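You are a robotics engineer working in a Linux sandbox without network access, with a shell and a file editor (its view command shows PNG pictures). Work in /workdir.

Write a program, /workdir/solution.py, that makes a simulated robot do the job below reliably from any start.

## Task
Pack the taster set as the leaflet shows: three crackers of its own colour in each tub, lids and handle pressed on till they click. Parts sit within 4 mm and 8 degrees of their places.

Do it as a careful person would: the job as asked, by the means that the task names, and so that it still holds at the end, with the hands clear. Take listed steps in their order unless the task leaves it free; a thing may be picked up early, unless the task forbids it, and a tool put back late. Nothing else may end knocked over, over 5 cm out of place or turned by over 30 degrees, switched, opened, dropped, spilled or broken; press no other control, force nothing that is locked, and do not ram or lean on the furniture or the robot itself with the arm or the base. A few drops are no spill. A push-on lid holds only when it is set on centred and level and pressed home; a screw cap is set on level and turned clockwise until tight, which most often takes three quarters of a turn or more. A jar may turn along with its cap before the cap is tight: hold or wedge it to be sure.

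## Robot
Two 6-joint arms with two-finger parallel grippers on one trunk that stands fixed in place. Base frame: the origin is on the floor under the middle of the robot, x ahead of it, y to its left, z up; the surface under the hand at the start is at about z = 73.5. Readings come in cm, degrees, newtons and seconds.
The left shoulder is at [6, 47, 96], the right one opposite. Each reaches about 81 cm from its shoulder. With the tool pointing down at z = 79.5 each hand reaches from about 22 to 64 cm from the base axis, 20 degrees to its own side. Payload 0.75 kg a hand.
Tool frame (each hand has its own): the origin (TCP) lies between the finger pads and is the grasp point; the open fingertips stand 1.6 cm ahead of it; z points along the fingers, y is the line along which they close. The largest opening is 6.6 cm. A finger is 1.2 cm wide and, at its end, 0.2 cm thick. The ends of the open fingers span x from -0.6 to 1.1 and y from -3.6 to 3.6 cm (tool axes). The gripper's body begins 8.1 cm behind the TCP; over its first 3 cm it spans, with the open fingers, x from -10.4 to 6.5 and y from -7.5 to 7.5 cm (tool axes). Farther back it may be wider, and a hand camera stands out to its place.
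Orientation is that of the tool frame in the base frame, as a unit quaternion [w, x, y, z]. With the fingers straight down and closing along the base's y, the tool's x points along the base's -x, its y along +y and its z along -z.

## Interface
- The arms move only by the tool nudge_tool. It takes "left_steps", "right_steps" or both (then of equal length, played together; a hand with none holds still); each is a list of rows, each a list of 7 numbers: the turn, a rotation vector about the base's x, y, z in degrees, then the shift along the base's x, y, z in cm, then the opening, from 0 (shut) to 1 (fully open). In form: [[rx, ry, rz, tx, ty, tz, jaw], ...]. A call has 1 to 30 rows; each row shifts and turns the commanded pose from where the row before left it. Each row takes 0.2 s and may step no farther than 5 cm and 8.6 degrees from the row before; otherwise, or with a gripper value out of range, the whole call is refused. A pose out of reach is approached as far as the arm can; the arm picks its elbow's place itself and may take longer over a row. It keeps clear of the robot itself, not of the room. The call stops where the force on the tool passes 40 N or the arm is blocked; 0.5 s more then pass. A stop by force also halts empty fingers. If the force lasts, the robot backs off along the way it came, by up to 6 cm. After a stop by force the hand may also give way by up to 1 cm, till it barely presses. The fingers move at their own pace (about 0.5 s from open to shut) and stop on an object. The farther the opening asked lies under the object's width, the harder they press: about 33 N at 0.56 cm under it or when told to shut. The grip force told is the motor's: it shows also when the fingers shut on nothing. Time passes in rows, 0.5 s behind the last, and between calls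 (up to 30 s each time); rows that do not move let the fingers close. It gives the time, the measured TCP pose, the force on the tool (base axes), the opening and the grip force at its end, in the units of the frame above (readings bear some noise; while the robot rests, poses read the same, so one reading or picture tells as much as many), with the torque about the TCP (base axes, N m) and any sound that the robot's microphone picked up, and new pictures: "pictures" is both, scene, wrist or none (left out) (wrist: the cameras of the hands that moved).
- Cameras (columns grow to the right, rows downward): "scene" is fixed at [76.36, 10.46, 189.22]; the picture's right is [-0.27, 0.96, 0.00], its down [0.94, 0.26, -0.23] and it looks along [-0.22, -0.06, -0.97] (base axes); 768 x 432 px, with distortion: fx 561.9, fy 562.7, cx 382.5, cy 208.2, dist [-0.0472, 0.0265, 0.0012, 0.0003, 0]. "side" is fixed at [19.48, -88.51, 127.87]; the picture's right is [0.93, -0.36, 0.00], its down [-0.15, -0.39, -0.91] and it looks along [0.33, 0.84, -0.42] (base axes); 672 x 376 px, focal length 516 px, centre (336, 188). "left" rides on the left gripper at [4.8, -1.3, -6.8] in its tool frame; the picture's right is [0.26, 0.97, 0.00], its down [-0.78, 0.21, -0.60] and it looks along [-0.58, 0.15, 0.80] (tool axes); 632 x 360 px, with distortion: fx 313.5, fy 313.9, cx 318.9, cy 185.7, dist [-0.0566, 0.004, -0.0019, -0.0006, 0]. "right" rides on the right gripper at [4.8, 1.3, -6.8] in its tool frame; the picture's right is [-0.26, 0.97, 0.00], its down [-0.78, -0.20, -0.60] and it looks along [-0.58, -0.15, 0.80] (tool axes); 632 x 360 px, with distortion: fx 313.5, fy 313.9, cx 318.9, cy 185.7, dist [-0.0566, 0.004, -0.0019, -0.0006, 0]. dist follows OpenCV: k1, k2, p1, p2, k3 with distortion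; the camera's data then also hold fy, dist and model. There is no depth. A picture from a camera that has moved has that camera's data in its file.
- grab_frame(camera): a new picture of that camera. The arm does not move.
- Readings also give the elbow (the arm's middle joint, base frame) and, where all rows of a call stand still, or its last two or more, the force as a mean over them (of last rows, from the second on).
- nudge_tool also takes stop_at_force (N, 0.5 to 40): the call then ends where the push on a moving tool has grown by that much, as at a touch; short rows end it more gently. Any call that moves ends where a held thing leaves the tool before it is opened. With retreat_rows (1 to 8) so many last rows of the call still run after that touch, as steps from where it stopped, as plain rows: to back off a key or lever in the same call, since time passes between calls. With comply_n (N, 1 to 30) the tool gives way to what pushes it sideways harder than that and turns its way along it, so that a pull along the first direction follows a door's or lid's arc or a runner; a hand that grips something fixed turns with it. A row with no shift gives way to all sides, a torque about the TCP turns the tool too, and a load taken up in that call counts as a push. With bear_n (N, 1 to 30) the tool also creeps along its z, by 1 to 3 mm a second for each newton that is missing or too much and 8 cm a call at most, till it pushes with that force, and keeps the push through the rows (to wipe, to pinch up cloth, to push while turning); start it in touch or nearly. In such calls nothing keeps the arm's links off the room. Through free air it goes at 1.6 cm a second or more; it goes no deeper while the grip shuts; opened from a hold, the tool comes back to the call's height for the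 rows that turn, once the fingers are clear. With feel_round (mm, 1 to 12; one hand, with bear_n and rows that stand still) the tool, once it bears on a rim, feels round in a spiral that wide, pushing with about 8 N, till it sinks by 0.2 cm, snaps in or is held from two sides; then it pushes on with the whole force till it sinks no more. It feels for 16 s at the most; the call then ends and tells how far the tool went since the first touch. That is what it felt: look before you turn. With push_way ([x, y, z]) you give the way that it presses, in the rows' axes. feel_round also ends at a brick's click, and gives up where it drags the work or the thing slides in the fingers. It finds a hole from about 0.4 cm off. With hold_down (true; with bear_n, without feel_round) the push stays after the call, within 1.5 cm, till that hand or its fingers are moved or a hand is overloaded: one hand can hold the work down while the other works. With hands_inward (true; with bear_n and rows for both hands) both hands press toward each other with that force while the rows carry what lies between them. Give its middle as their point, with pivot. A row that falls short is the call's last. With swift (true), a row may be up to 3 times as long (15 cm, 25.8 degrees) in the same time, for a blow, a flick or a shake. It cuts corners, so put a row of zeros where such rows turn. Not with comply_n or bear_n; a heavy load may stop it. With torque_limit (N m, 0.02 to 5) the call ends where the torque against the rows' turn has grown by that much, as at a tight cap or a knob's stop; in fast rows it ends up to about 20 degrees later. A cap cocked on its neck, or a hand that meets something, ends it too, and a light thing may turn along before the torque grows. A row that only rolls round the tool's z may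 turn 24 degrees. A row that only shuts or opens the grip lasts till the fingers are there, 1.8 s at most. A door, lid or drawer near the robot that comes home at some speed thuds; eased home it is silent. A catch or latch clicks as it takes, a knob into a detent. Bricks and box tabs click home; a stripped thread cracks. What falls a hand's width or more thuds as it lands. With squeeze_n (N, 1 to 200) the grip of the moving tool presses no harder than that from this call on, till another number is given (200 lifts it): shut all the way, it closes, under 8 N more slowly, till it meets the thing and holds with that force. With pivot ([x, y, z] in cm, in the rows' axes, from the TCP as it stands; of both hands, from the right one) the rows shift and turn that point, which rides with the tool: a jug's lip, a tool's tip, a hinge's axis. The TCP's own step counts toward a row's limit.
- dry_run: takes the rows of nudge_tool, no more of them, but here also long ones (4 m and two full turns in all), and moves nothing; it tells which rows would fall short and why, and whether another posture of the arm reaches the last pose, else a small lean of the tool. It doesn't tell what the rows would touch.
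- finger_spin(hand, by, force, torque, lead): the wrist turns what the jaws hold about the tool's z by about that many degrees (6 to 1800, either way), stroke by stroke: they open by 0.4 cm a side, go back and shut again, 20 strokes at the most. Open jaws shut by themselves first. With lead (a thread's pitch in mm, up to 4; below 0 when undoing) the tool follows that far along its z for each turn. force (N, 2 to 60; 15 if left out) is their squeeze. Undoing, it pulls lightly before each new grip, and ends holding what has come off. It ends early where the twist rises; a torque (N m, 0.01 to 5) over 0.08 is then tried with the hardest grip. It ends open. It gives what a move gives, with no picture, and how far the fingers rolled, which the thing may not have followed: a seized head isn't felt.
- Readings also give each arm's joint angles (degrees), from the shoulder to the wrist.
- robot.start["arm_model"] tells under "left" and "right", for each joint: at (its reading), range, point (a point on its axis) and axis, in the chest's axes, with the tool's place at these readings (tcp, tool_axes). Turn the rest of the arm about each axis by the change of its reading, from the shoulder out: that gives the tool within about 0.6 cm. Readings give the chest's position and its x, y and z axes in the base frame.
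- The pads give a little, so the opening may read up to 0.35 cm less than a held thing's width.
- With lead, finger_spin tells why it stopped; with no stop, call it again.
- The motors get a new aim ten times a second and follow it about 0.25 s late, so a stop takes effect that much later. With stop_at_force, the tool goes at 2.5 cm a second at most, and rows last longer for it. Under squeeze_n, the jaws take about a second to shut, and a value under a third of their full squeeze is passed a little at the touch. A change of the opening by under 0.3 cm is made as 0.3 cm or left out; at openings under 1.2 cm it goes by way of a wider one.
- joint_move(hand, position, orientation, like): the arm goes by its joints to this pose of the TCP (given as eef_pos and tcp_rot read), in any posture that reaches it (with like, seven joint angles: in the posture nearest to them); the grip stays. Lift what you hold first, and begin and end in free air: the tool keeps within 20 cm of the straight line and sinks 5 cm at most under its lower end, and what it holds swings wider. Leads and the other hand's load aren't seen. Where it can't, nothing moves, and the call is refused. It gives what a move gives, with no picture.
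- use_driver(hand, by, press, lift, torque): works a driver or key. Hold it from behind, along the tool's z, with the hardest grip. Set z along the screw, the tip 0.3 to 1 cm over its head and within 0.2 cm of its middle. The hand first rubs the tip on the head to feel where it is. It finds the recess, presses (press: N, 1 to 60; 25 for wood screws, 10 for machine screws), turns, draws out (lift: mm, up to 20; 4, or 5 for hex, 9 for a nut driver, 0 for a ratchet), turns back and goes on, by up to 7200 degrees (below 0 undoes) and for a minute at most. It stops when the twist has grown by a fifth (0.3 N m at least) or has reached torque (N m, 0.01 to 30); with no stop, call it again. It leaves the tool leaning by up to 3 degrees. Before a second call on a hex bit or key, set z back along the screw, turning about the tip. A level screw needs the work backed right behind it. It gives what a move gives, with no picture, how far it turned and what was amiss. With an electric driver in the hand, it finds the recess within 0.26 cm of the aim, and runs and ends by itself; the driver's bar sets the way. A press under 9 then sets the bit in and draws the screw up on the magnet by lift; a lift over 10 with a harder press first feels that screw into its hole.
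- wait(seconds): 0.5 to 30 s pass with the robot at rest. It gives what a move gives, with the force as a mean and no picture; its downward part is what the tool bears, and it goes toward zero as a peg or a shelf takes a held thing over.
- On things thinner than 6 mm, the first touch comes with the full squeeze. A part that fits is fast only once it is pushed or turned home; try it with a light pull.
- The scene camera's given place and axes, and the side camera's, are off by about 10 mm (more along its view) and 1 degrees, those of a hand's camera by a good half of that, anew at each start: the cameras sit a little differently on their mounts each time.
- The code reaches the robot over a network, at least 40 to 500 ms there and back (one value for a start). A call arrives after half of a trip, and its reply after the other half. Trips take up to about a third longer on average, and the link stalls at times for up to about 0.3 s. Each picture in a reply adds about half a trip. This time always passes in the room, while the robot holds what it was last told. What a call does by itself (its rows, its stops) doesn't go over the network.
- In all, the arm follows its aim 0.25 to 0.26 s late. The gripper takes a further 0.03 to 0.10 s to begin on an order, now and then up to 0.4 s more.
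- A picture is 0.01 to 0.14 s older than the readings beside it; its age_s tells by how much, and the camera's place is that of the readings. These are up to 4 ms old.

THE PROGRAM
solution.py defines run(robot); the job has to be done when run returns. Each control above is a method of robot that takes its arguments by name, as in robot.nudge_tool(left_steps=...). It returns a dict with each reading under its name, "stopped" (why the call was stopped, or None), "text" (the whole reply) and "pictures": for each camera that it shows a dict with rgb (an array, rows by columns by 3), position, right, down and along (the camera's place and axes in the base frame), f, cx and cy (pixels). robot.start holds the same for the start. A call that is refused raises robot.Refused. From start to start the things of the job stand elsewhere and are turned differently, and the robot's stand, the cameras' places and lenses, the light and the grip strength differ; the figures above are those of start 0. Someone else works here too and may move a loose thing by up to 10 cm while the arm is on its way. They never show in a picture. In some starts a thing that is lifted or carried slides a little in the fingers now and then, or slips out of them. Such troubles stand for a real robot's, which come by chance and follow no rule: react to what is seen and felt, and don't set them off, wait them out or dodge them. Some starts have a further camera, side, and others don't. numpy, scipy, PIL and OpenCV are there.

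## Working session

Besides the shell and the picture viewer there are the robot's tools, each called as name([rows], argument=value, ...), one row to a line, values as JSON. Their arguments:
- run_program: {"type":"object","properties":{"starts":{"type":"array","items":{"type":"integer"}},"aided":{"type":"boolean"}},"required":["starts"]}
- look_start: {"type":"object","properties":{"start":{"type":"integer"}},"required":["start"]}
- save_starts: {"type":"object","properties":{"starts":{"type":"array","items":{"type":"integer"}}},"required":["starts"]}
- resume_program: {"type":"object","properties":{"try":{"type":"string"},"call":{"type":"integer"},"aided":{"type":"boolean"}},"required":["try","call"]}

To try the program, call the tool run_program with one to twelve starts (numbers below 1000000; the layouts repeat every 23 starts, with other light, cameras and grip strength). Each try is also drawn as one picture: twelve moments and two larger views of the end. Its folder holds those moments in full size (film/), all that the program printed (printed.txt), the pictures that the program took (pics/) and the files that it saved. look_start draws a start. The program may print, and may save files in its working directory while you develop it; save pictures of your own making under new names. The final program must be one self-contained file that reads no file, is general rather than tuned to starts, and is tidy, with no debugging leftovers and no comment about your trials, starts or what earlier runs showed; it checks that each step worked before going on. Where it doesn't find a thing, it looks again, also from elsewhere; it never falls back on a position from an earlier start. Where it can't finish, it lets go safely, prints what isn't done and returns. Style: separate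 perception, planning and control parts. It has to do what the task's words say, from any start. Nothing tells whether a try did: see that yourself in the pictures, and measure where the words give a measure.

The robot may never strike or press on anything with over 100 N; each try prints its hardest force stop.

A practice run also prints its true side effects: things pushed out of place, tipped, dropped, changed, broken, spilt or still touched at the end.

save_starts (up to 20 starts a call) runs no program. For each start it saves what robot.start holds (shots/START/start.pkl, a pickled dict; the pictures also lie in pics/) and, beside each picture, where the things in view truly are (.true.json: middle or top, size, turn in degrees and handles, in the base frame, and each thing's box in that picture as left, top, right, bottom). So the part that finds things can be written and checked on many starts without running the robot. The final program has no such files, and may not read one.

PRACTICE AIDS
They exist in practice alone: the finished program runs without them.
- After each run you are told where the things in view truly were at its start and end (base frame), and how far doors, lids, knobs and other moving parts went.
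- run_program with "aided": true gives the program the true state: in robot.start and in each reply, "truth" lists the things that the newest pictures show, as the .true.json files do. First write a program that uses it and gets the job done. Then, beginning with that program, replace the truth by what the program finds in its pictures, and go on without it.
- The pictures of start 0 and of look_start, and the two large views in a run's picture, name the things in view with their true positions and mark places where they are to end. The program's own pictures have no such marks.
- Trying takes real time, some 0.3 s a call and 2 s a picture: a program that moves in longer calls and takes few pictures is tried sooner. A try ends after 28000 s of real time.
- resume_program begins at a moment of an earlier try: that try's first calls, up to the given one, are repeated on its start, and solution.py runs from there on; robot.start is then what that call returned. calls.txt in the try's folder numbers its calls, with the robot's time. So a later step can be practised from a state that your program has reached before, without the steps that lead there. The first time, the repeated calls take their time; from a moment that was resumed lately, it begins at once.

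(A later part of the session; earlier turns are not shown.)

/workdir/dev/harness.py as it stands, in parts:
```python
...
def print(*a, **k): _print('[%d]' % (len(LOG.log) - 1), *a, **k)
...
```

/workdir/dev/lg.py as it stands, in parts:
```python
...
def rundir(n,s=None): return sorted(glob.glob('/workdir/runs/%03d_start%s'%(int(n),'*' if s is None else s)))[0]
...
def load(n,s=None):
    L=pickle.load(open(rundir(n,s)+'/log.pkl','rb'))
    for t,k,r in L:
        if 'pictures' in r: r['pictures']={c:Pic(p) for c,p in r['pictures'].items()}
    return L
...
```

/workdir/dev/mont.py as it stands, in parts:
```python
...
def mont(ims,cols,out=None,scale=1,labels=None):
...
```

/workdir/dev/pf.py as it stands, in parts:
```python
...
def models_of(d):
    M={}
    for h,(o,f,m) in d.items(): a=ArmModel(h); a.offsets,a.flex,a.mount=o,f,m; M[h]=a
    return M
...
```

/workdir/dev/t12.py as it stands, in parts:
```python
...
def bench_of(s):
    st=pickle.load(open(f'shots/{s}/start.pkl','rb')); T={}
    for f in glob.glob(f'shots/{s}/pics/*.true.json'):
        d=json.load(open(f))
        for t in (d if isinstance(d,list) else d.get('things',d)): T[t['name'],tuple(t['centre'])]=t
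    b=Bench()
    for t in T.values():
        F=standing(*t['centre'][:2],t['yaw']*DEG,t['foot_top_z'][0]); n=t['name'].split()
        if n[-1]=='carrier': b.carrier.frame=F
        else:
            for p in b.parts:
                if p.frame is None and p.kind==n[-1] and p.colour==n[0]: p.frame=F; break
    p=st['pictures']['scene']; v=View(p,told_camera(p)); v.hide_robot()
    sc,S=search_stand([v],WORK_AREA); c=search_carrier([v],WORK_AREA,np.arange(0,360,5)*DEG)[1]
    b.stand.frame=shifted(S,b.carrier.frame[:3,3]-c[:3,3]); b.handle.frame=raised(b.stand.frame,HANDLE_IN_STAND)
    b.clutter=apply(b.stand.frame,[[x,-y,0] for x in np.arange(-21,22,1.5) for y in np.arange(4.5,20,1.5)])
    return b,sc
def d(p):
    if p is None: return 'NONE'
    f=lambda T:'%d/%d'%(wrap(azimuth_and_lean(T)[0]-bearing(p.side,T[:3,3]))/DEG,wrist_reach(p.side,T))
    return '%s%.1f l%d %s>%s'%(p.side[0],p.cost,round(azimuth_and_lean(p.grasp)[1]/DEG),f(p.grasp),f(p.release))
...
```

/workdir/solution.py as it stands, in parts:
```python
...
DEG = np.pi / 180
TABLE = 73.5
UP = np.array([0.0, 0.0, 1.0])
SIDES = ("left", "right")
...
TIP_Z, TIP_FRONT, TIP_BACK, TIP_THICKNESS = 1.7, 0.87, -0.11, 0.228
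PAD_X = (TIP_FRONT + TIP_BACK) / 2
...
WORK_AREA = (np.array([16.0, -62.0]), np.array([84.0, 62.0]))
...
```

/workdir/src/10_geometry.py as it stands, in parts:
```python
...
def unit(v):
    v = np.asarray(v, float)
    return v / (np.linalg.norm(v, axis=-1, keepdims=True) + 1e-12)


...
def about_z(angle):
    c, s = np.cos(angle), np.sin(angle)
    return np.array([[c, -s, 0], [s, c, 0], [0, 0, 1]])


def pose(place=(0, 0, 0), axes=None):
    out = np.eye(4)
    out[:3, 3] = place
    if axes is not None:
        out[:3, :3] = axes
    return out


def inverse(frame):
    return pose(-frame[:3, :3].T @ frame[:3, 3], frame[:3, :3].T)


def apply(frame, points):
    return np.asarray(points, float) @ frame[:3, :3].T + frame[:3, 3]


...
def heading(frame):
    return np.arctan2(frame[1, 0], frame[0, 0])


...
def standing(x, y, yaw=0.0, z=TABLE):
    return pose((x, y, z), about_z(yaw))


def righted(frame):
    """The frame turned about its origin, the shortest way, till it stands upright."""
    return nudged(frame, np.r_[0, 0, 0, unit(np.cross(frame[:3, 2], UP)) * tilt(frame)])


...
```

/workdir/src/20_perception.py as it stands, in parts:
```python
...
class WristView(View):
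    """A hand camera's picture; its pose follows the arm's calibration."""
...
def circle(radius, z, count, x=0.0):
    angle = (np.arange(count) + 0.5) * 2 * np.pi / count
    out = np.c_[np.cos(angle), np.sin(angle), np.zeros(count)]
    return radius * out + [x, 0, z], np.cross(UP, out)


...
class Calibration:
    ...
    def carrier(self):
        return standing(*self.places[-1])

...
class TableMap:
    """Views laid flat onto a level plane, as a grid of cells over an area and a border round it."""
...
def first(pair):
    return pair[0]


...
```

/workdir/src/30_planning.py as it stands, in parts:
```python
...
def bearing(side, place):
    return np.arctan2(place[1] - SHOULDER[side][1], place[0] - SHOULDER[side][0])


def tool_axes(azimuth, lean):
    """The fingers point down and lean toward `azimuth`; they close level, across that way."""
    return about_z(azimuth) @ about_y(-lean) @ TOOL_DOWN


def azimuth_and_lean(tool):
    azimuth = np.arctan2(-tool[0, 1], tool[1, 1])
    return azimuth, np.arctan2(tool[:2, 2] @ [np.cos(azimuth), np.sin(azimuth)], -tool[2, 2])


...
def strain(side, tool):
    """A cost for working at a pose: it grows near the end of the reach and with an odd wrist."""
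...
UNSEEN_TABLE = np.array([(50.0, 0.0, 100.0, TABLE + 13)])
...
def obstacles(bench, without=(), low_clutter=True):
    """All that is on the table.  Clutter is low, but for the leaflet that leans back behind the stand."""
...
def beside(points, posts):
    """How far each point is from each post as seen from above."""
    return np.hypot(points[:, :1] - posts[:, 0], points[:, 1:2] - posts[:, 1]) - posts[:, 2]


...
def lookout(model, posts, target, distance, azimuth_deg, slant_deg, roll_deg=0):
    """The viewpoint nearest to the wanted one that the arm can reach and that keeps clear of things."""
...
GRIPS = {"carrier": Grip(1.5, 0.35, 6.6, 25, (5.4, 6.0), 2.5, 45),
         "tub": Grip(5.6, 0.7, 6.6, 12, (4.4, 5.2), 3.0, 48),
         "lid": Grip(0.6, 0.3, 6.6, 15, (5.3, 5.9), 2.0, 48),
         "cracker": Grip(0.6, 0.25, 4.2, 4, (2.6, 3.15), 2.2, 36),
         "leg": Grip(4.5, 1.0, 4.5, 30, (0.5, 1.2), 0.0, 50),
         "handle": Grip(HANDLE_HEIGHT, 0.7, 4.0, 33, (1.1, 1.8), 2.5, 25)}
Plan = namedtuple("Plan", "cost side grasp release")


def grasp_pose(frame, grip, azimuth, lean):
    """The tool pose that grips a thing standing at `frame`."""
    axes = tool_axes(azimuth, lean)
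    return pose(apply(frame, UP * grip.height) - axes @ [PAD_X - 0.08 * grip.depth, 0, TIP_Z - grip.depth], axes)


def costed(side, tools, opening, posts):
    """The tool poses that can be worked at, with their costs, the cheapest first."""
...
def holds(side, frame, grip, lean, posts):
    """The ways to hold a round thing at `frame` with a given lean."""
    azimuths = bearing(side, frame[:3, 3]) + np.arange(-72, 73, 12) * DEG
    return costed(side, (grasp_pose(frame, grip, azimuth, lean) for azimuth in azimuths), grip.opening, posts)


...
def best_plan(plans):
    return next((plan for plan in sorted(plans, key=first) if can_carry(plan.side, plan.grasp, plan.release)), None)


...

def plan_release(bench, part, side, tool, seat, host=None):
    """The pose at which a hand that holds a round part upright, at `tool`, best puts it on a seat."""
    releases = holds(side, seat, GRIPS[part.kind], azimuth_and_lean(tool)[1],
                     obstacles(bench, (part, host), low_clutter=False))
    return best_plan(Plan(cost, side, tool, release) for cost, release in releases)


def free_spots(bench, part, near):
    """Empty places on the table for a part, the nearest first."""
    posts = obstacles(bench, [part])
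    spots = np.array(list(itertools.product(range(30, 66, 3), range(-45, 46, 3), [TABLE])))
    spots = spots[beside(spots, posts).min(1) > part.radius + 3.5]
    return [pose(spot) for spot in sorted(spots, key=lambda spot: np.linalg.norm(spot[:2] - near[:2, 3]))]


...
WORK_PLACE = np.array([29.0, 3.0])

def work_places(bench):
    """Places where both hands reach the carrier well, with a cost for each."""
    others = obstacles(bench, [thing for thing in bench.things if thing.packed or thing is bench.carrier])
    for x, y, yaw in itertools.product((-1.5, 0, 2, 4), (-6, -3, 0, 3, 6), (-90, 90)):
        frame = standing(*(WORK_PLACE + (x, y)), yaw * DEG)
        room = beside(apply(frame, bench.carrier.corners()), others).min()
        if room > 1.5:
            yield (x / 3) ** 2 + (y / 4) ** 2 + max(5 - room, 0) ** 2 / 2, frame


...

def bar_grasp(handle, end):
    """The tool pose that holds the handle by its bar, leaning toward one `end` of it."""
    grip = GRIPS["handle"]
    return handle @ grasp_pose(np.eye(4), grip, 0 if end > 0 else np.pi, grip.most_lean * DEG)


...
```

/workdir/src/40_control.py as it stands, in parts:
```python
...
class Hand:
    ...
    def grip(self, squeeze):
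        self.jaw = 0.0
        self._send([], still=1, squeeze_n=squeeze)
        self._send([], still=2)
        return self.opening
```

```bash
cd /workdir && python - <<'E'
p='src/30_planning.py'; s=open(p).read()
s=s.replace('''    axes = tool_axes(azimuth, lean)
    return pose(apply(frame, UP * grip.height) - axes @ [PAD_X - 0.08 * grip.depth, 0, TIP_Z - grip.depth], axes)
''','''    axes = tool_axes(azimuth, lean)
    height = max(grip.height, 0.3 + grip.depth * np.cos(lean) + (TIP_FRONT - PAD_X) * abs(np.sin(lean)))
    return pose(apply(frame, UP * height) - axes @ [PAD_X - 0.08 * grip.depth, 0, TIP_Z - grip.depth], axes)
''')
open(p,'w').write(s)
E
sed -i 's/; c=search_carrier(\[v\],WORK_AREA,np.arange(0,360,5)\*DEG)\[1\]/; c=search_carrier([v],around(b.carrier.frame,3),[heading(b.carrier.frame)+k*np.pi for k in(0,1)])[1]/' dev/t12.py
python dev/t12.py | grep -v "tubs\|crackers\|handle"; python - <<'E'
import sys; sys.path.insert(0,'/workdir/dev')
from t12 import *
for s in (3,7,9):
    b,sc=bench_of(s); F=b.carrier.frame; print(s,F[:2,3],heading(F)/DEG,b.stand.frame[:2,3],[round(c,1) for c,f in work_places(b)][:8])
    posts=obstacles(b,[b.carrier],False)
    for side in SIDES:
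        tools=[grasp_pose(F,GRIPS['carrier'],heading(F)+a*DEG+e,l*DEG) for e in(0,np.pi) for a in range(-60,61,10) for l in range(0,46,5)]
        print(side,sum(strain(side,T)<99 for T in tools),[(round(c,1),(np.array(azimuth_and_lean(T))/DEG).round()) for c,T in costed(side,tools,6.6,posts)[:5]])
E
```

```text
0 stand 0.55 [69.4  5.8] 84 carrier l5.2 l25 3/58>30/43 [31.  3.] 0.1
   lids ['r0.9 l20 0/54>0/55', 'r0.1 l4 0/51>0/55', 'r3.0 l28 0/57>24/41']
1 stand 0.87 [65.8  1.8] 96 carrier l0.3 l5 30/54>-37/48 [29.  3.] 0.5
   lids ['r0.8 l20 0/44>0/54', 'r1.8 l28 0/56>0/45', 'r1.1 l24 0/55>0/40']
2 stand 0.66 [65.8  4.2] 88 carrier l13.9 l40 -38/57>-17/37 [29.  3.] 0.1
   lids ['r0.7 l20 0/47>0/54', 'r0.2 l12 0/54>0/51', 'r0.0 l0 0/41>0/49']
3 stand 0.9 [67.   2.2] 88 carrier l0.2 l0 34/52>-27/49 [29.  3.] 0.6
   lids ['r0.7 l20 0/48>0/54', 'r0.0 l4 0/53>0/54', 'r0.0 l0 0/41>0/49']
4 stand 0.87 [68.2  1.8] 92 carrier l0.9 l10 34/54>-57/47 [29.  3.] 0.5
   lids ['r0.7 l20 0/50>0/54', 'r5.6 l40 0/57>60/49', 'r3.8 l32 0/56>36/40']
5 stand 0.91 [59.   8.2] 88 carrier r0.3 l5 -34/52>34/53 [29.  3.] 0.6
   lids ['r6.9 l44 0/57>24/48', 'r0.0 l4 0/51>0/54', 'r1.1 l24 0/54>0/40']
6 stand 0.91 [66.2  8.2] 88 carrier l1.6 l20 -29/56>-7/42 [29.  3.] 0.2
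   lids ['r0.7 l20 0/51>0/54', 'l0.0 l0 0/53>0/50', 'r0.0 l0 0/35>0/49']
7 stand 0.92 [66.2  4.2] 92 carrier NONE [29.  3.] 0.1
   lids ['r0.7 l20 0/48>0/54', 'r0.0 l4 0/48>0/54', 'r0.0 l0 0/45>0/49']
8 stand 0.55 [66.2 -6.2] 104 carrier r1.0 l10 -37/54>23/54 [29.  6.] 0.7
   lids ['r1.7 l24 0/46>0/56', 'r0.3 l12 0/38>0/54', 'r3.0 l28 0/57>12/42']
9 stand 0.93 [67.4  1.8] 88 carrier NONE [29.  3.] 0.1
   lids ['r0.7 l20 0/47>0/54', 'r0.0 l4 0/32>0/54', 'r0.0 l0 0/44>0/49']
10 stand 0.71 [66.2  3.4] 92 carrier l2.0 l15 16/55>-87/49 [29.  3.] 0.4
   lids ['r0.7 l20 0/47>0/54', 'r0.0 l4 0/48>0/54', 'r2.2 l24 0/57>0/40']
11 stand 0.86 [64.6  3. ] 84 carrier r0.6 l5 -33/55>44/53 [29.  3.] 0.6
   lids ['r0.7 l20 0/52>0/54', 'r0.6 l20 0/54>0/48', 'r0.0 l0 0/46>0/49']
12 stand 0.48 [65.   1.8] 92 carrier r4.2 l25 34/58>4/46 [29.  3.] 0.2
   lids ['r0.7 l20 0/48>0/54', 'r5.2 l36 0/57>24/44', 'r0.0 l0 0/53>0/49']
13 stand 0.91 [65.8  5.4] 88 carrier l0.5 l10 29/55>-27/46 [29.  3.] 0.5
   lids ['r1.9 l32 0/55>0/50', 'r1.5 l28 0/55>0/45', 'r3.8 l32 0/56>36/40']
14 stand 0.92 [68.2  1.8] 92 carrier r4.1 l25 7/58>-13/47 [31.  3.] 0.2
   lids ['r1.4 l20 24/42>0/55', 'r0.3 l12 0/55>0/52', 'r0.0 l0 0/47>0/50']
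15 stand 0.46 [67.4  3. ] 88 carrier l1.0 l10 16/55>-57/47 [29.  3.] 0.5
   lids ['r0.7 l20 0/47>0/54', 'r4.8 l36 0/57>24/44', 'r1.4 l24 0/55>0/40']
16 stand 0.43 [65.4  1.4] 88 carrier r4.4 l30 22/57>13/47 [29.  6.] 0.2
   lids ['r1.6 l28 0/55>0/54', 'r0.2 l12 0/54>0/54', 'r2.9 l28 0/57>12/42']
17 stand 0.91 [65.8  3.8] 92 carrier l1.0 l15 22/55>-37/45 [29.  3.] 0.4
   lids ['r0.8 l20 0/44>0/54', 'r1.4 l28 0/55>0/45', 'r1.0 l20 0/55>0/41']
18 stand 0.92 [65.4  2.2] 104 carrier l0.3 l0 33/50>-37/49 [29.  3.] 0.6
   lids ['r1.4 l28 0/55>0/52', 'r0.0 l4 0/42>0/54', 'r6.2 l40 0/57>72/46']
19 stand 0.49 [66.2 -0.6] 88 carrier l0.7 l10 21/55>-47/47 [29.  3.] 0.6
   lids ['r0.8 l20 0/44>0/54', 'r0.0 l4 0/52>0/54', 'r0.0 l0 0/38>0/49']
20 stand 0.8 [60.2 12.6] 88 carrier l0.0 l0 13/51>-7/49 [29.  3.] 0.6
   lids ['r2.5 l16 -60/30>0/56', 'r9.1 l40 -12/57>60/49', 'r0.1 l8 0/54>0/46']
21 stand 0.49 [67.4  5.4] 88 carrier l6.4 l30 7/57>-149/56 [29.  6.] 0.2
   lids ['r1.5 l24 0/50>0/56', 'r0.2 l12 0/42>0/54', 'r0.0 l0 0/45>0/51']
22 stand 0.46 [65.8  1. ] 88 carrier l0.3 l5 28/54>-27/48 [29.  3.] 0.6
   lids ['r2.7 l32 0/56>0/50', 'r0.9 l24 0/52>0/46', 'r0.8 l20 0/55>0/41']
3 [45.4 13.1] 174.0 [67.   2.2] [2.5, 2.5, 0.8, 0.8, 0.2, 0.2, 0.8, 0.8]
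left 181 [(np.float64(0.0), array([-36.,   0.])), (np.float64(0.0), array([-46.,   0.])), (np.float64(0.0), array([-36.,   5.])), (np.float64(0.0), array([-46.,   5.])), (np.float64(0.0), array([-36.,  10.]))]
right 1 [(np.float64(6.1), array([54., 45.]))]
7 [58.  -0.4] -90.0 [66.2  4.2] [np.float64(3.8), np.float64(3.8), np.float64(1.0), np.float64(1.0), 0.2, 0.2, 0.8, 0.8]
left 7 [(np.float64(1.6), array([-60.,  45.])), (np.float64(2.0), array([-50.,  40.])), (np.float64(2.3), array([-50.,  45.]))]
right 10 [(np.float64(3.5), array([60., 40.])), (np.float64(3.6), array([60., 45.]))]
9 [55.6  0.8] -96.0 [67.4  1.8] [np.float64(6.2), np.float64(6.2)]
left 17 [(np.float64(0.4), array([-46.,  35.])), (np.float64(0.5), array([-36.,  35.])), (np.float64(0.6), array([-56.,  40.])), (np.float64(0.7), array([-36.,  40.])), (np.float64(0.7), array([-56.,  35.]))]
right 16 [(np.float64(1.6), array([54., 35.])), (np.float64(2.5), array([54., 40.])), (np.float64(5.2), array([34., 35.])), (np.float64(6.2), array([24., 35.])), (np.float64(6.8), array([64., 35.]))]
```

```bash
cd /workdir && python - <<'E'
p='src/30_planning.py'; s=open(p).read()
a=s.index('def plan_release('); b=s.index('def free_spots(')
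s=s[:a]+'''def seating(tool, held, seat, spin=0.0):
    """The tool pose, turned by `spin` from `tool`, that stands a held round part upright on a seat."""
    return pose(seat[:3, 3], about_z(spin) @ righted(tool @ held)[:3, :3]) @ inverse(held)


def plan_release(bench, part, side, tool, held, seat, host=None):
    """The pose at which a hand that holds a round part best puts it on a seat."""
    spins = bearing(side, seat[:3, 3]) + AZIMUTHS - azimuth_and_lean(seating(tool, held, seat))[0]
    releases = costed(side, (seating(tool, held, seat, spin) for spin in spins), GRIPS[part.kind].opening,
                      obstacles(bench, (part, host), low_clutter=False))
    return best_plan(Plan(cost, side, tool, release) for cost, release in releases)


'''+s[b:]
s=s.replace('''    azimuths = bearing(side, frame[:3, 3]) + np.arange(-72, 73, 12) * DEG
''','''    azimuths = bearing(side, frame[:3, 3]) + AZIMUTHS
''').replace('''Plan = namedtuple("Plan", "cost side grasp release")
''','''Plan = namedtuple("Plan", "cost side grasp release")
AZIMUTHS = np.arange(-72, 73, 12) * DEG
''')
a=s.index('def work_places('); b=s.index('def bar_grasp(')
s=s[:a]+'''def at_work_place(carrier):
    x, y = carrier[:2, 3] - WORK_PLACE
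    return -3.5 < x < 6 and abs(y) < 8 and abs(np.cos(heading(carrier))) < np.sin(20 * DEG)


def carrier_places(bench, xs, ys, yaws_deg):
    """The free ones of some places round the work place, with a cost for each, the cheapest first."""
    others = obstacles(bench, [thing for thing in bench.things if thing.packed or thing is bench.carrier])
    corners, places = bench.carrier.corners(), []
    for x, y, yaw, end in itertools.product(xs, ys, yaws_deg, (-90, 90)):
        frame = standing(*(WORK_PLACE + (x, y)), (yaw + end) * DEG)
        room = beside(apply(frame, corners), others).min()
        if room > 1.2:
            places.append(((x / 3) ** 2 + (y / 4) ** 2 + (yaw / 10) ** 2 + max(4.5 - room, 0) ** 2 / 2, frame))
    return sorted(places, key=first)


def plan_carrier(bench):
    """How to take the carrier by its middle socket to the work place, or else well toward it."""
    frame, grip = bench.carrier.frame, GRIPS["carrier"]
    posts = obstacles(bench, (bench.carrier, bench.tubs["orange"], bench.lids["orange"]), low_clutter=False)
    tools = [grasp_pose(frame, grip, heading(frame) + aside * DEG + end, lean * DEG) for end in (0, np.pi)
             for aside in range(-60, 61, 10) for lean in range(0, grip.most_lean + 1, 5)]
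    grasps = [(cost + (azimuth_and_lean(grasp)[1] / (25 * DEG)) ** 2, side, grasp)
              for side in SIDES for cost, grasp in costed(side, tools, grip.opening, posts)]

    def best_for(places):
        return best_plan(Plan(cost + more + price, side, grasp, release)
                         for (cost, side, grasp), (price, place) in itertools.product(grasps, places)
                         for more, release in costed(side, [place @ inverse(frame) @ grasp], grip.opening, posts))

    return (best_for(carrier_places(bench, (-1.5, 0, 2, 4), (-6, -3, 0, 3, 6), (-12, 0, 12))[:24])
            or best_for(carrier_places(bench, range(4, 21, 4), range(-12, 13, 4), range(-80, 91, 20))[:120]))


'''+s[b:]
open(p,'w').write(s)
E
cat > dev/t13.py <<'E'
import sys; sys.path.insert(0,'/workdir/dev')
from t12 import *
for s in range(23):
    b,sc=bench_of(s); print(s,end=' ')
    for k in range(3):
        t=time.time(); p=plan_carrier(b); print(d(p),end=' ')
        if not p: break
        F=b.carrier.frame=p.release@inverse(p.grasp)@b.carrier.frame; print(F[:2,3],round(heading(F)/DEG),round(time.time()-t,1),end=' | ')
        if at_work_place(F): break
    print()
E
python dev/t13.py
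cat > dev/t14.py <<'E'
import sys,copy; sys.path.insert(0,'/workdir/dev')
from t12 import *
L=load(12); N,M=pickle.load(open(rundir(12)+'/notes.pkl','rb')); M=models_of(M)
base={'right':WristView(L[16][2],M['right']),'left':WristView(L[20][2],M['left'])}
S=[('right',(50,-40),38,-10,45),('right',(50,-26),38,0,50),('right',(46,-10),38,10,50),('right',(66,-36),36,0,42),('right',(64,-16),38,0,45),('left',(52,33),36,0,28),('left',(60,8),40,0,45),('left',(44,8),38,-10,50)]
V=[]
for side,t,dist,az,sl in S:
    T=lookout(M[side],UNSEEN_TABLE,np.r_[t,TABLE],dist,az,sl); v=copy.copy(base[side]); v.frame=T@M[side].mount; V.append(v); print(side,t,T[:3,3],np.array(azimuth_and_lean(T))/DEG,v.eye)
ims=[]
for z,least in((5.45,.18),(.8,0)):
    f=TableMap(V,TABLE+z,WORK_AREA,0,.25); n=0
    for v,w in zip(V,f.weights):
        dd=f.points-v.eye; n=n+cv2.erode(((w>0)&(1-unit(dd)[...,2]**2>least)&(np.linalg.norm(dd,axis=-1)<55)).astype(np.uint8),np.ones((17,17),np.uint8))
    im=cv2.cvtColor((np.minimum(n,3)*80).astype(np.uint8),cv2.COLOR_GRAY2BGR)
    for s in range(23):
        b,_=bench_of(s) if z>1 else (BB[s],0)
        BB=globals().setdefault('BB',{}); BB[s]=b
        for p in b.parts:
            if p.frame is not None and (p.kind=='tub')==(z>1): cv2.circle(im,tuple(((p.frame[:2,3]-WORK_AREA[0])/.25)[::-1].astype(int)),2,(0,0,255),-1)
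    ims.append(im)
mont(ims,2,'v/a.png',1.5,['tubs','flat'])
E
python dev/t14.py
```

```text
0 l5.2 l25 3/58>30/43 [31.  3.] 90 0.2 | 
1 l0.3 l5 30/54>-37/48 [29.  3.] -90 1.2 | 
2 l12.0 l40 -38/57>-31/40 [31.  3.] -102 0.2 | 
3 l0.2 l0 34/52>-27/49 [29.  3.] 90 1.3 | 
4 l0.9 l10 34/54>-57/47 [29.  3.] -90 1.2 | 
5 r0.3 l5 -34/52>34/53 [29.  3.] -90 1.5 | 
6 l1.6 l20 -29/56>-7/42 [29.  3.] -90 0.5 | 
7 r14.4 l40 18/57>-5/50 [33. 11.] -90 1.0 | 
8 r1.0 l10 -37/54>23/54 [29.  6.] -90 1.6 | 
9 l20.0 l40 -33/57>-19/34 [27.5  6. ] -102 0.3 | 
10 l2.0 l15 16/55>-87/49 [29.  3.] -90 0.8 | 
11 r0.6 l5 -33/55>44/53 [29.  3.] 90 1.4 | 
12 r3.4 l25 4/56>-24/50 [31.  6.] -90 0.3 | 
13 l0.5 l10 29/55>-27/46 [29.  3.] 90 1.1 | 
14 r3.9 l30 7/56>-14/48 [31.  6.] -90 0.4 | 
15 l1.0 l10 16/55>-57/47 [29.  3.] 90 1.1 | 
16 r4.2 l30 -7/56>-14/48 [31.  6.] -90 0.4 | 
17 l1.0 l15 22/55>-37/45 [29.  3.] -90 0.9 | 
18 l0.3 l0 33/50>-37/49 [29.  3.] -90 1.3 | 
19 l0.7 l10 21/55>-47/47 [29.  3.] 90 1.2 | 
20 l0.0 l0 13/51>-7/49 [29.  3.] 90 1.3 | 
21 l6.3 l30 7/57>-147/55 [27.5  6. ] 90 0.3 | 
22 l0.3 l5 28/54>-27/48 [29.  3.] 90 1.2 | 
right (50, -40) [ 30.48 -36.35  94.73] [-0.96 18.62] [ 23.39 -35.14 100.19]
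right (50, -26) [ 29.3  -32.19  92.94] [25.51 23.62] [ 22.01 -34.47  97.76]
right (46, -10) [ 30.43 -24.99  92.94] [52.77 23.62] [ 24.99 -30.35  97.76]
right (66, -36) [ 48.61 -36.04  94.25] [10.39 15.62] [ 41.71 -36.2  100.07]
right (64, -16) [ 45.17 -22.29  94.73] [28.12 18.62] [ 38.38 -24.69 100.19]
left (52, 33) [40.42 33.12 98.21] [-16.93   2.05] [ 34.73  33.92 105.07]
left (60, 8) [41.07 17.08 96.69] [-35.84  19.05] [ 34.52  20.71 101.6 ]
left (44, 8) [29.25 23.46 93.52] [-55.74  24.05] [24.1  29.43 97.76]
```

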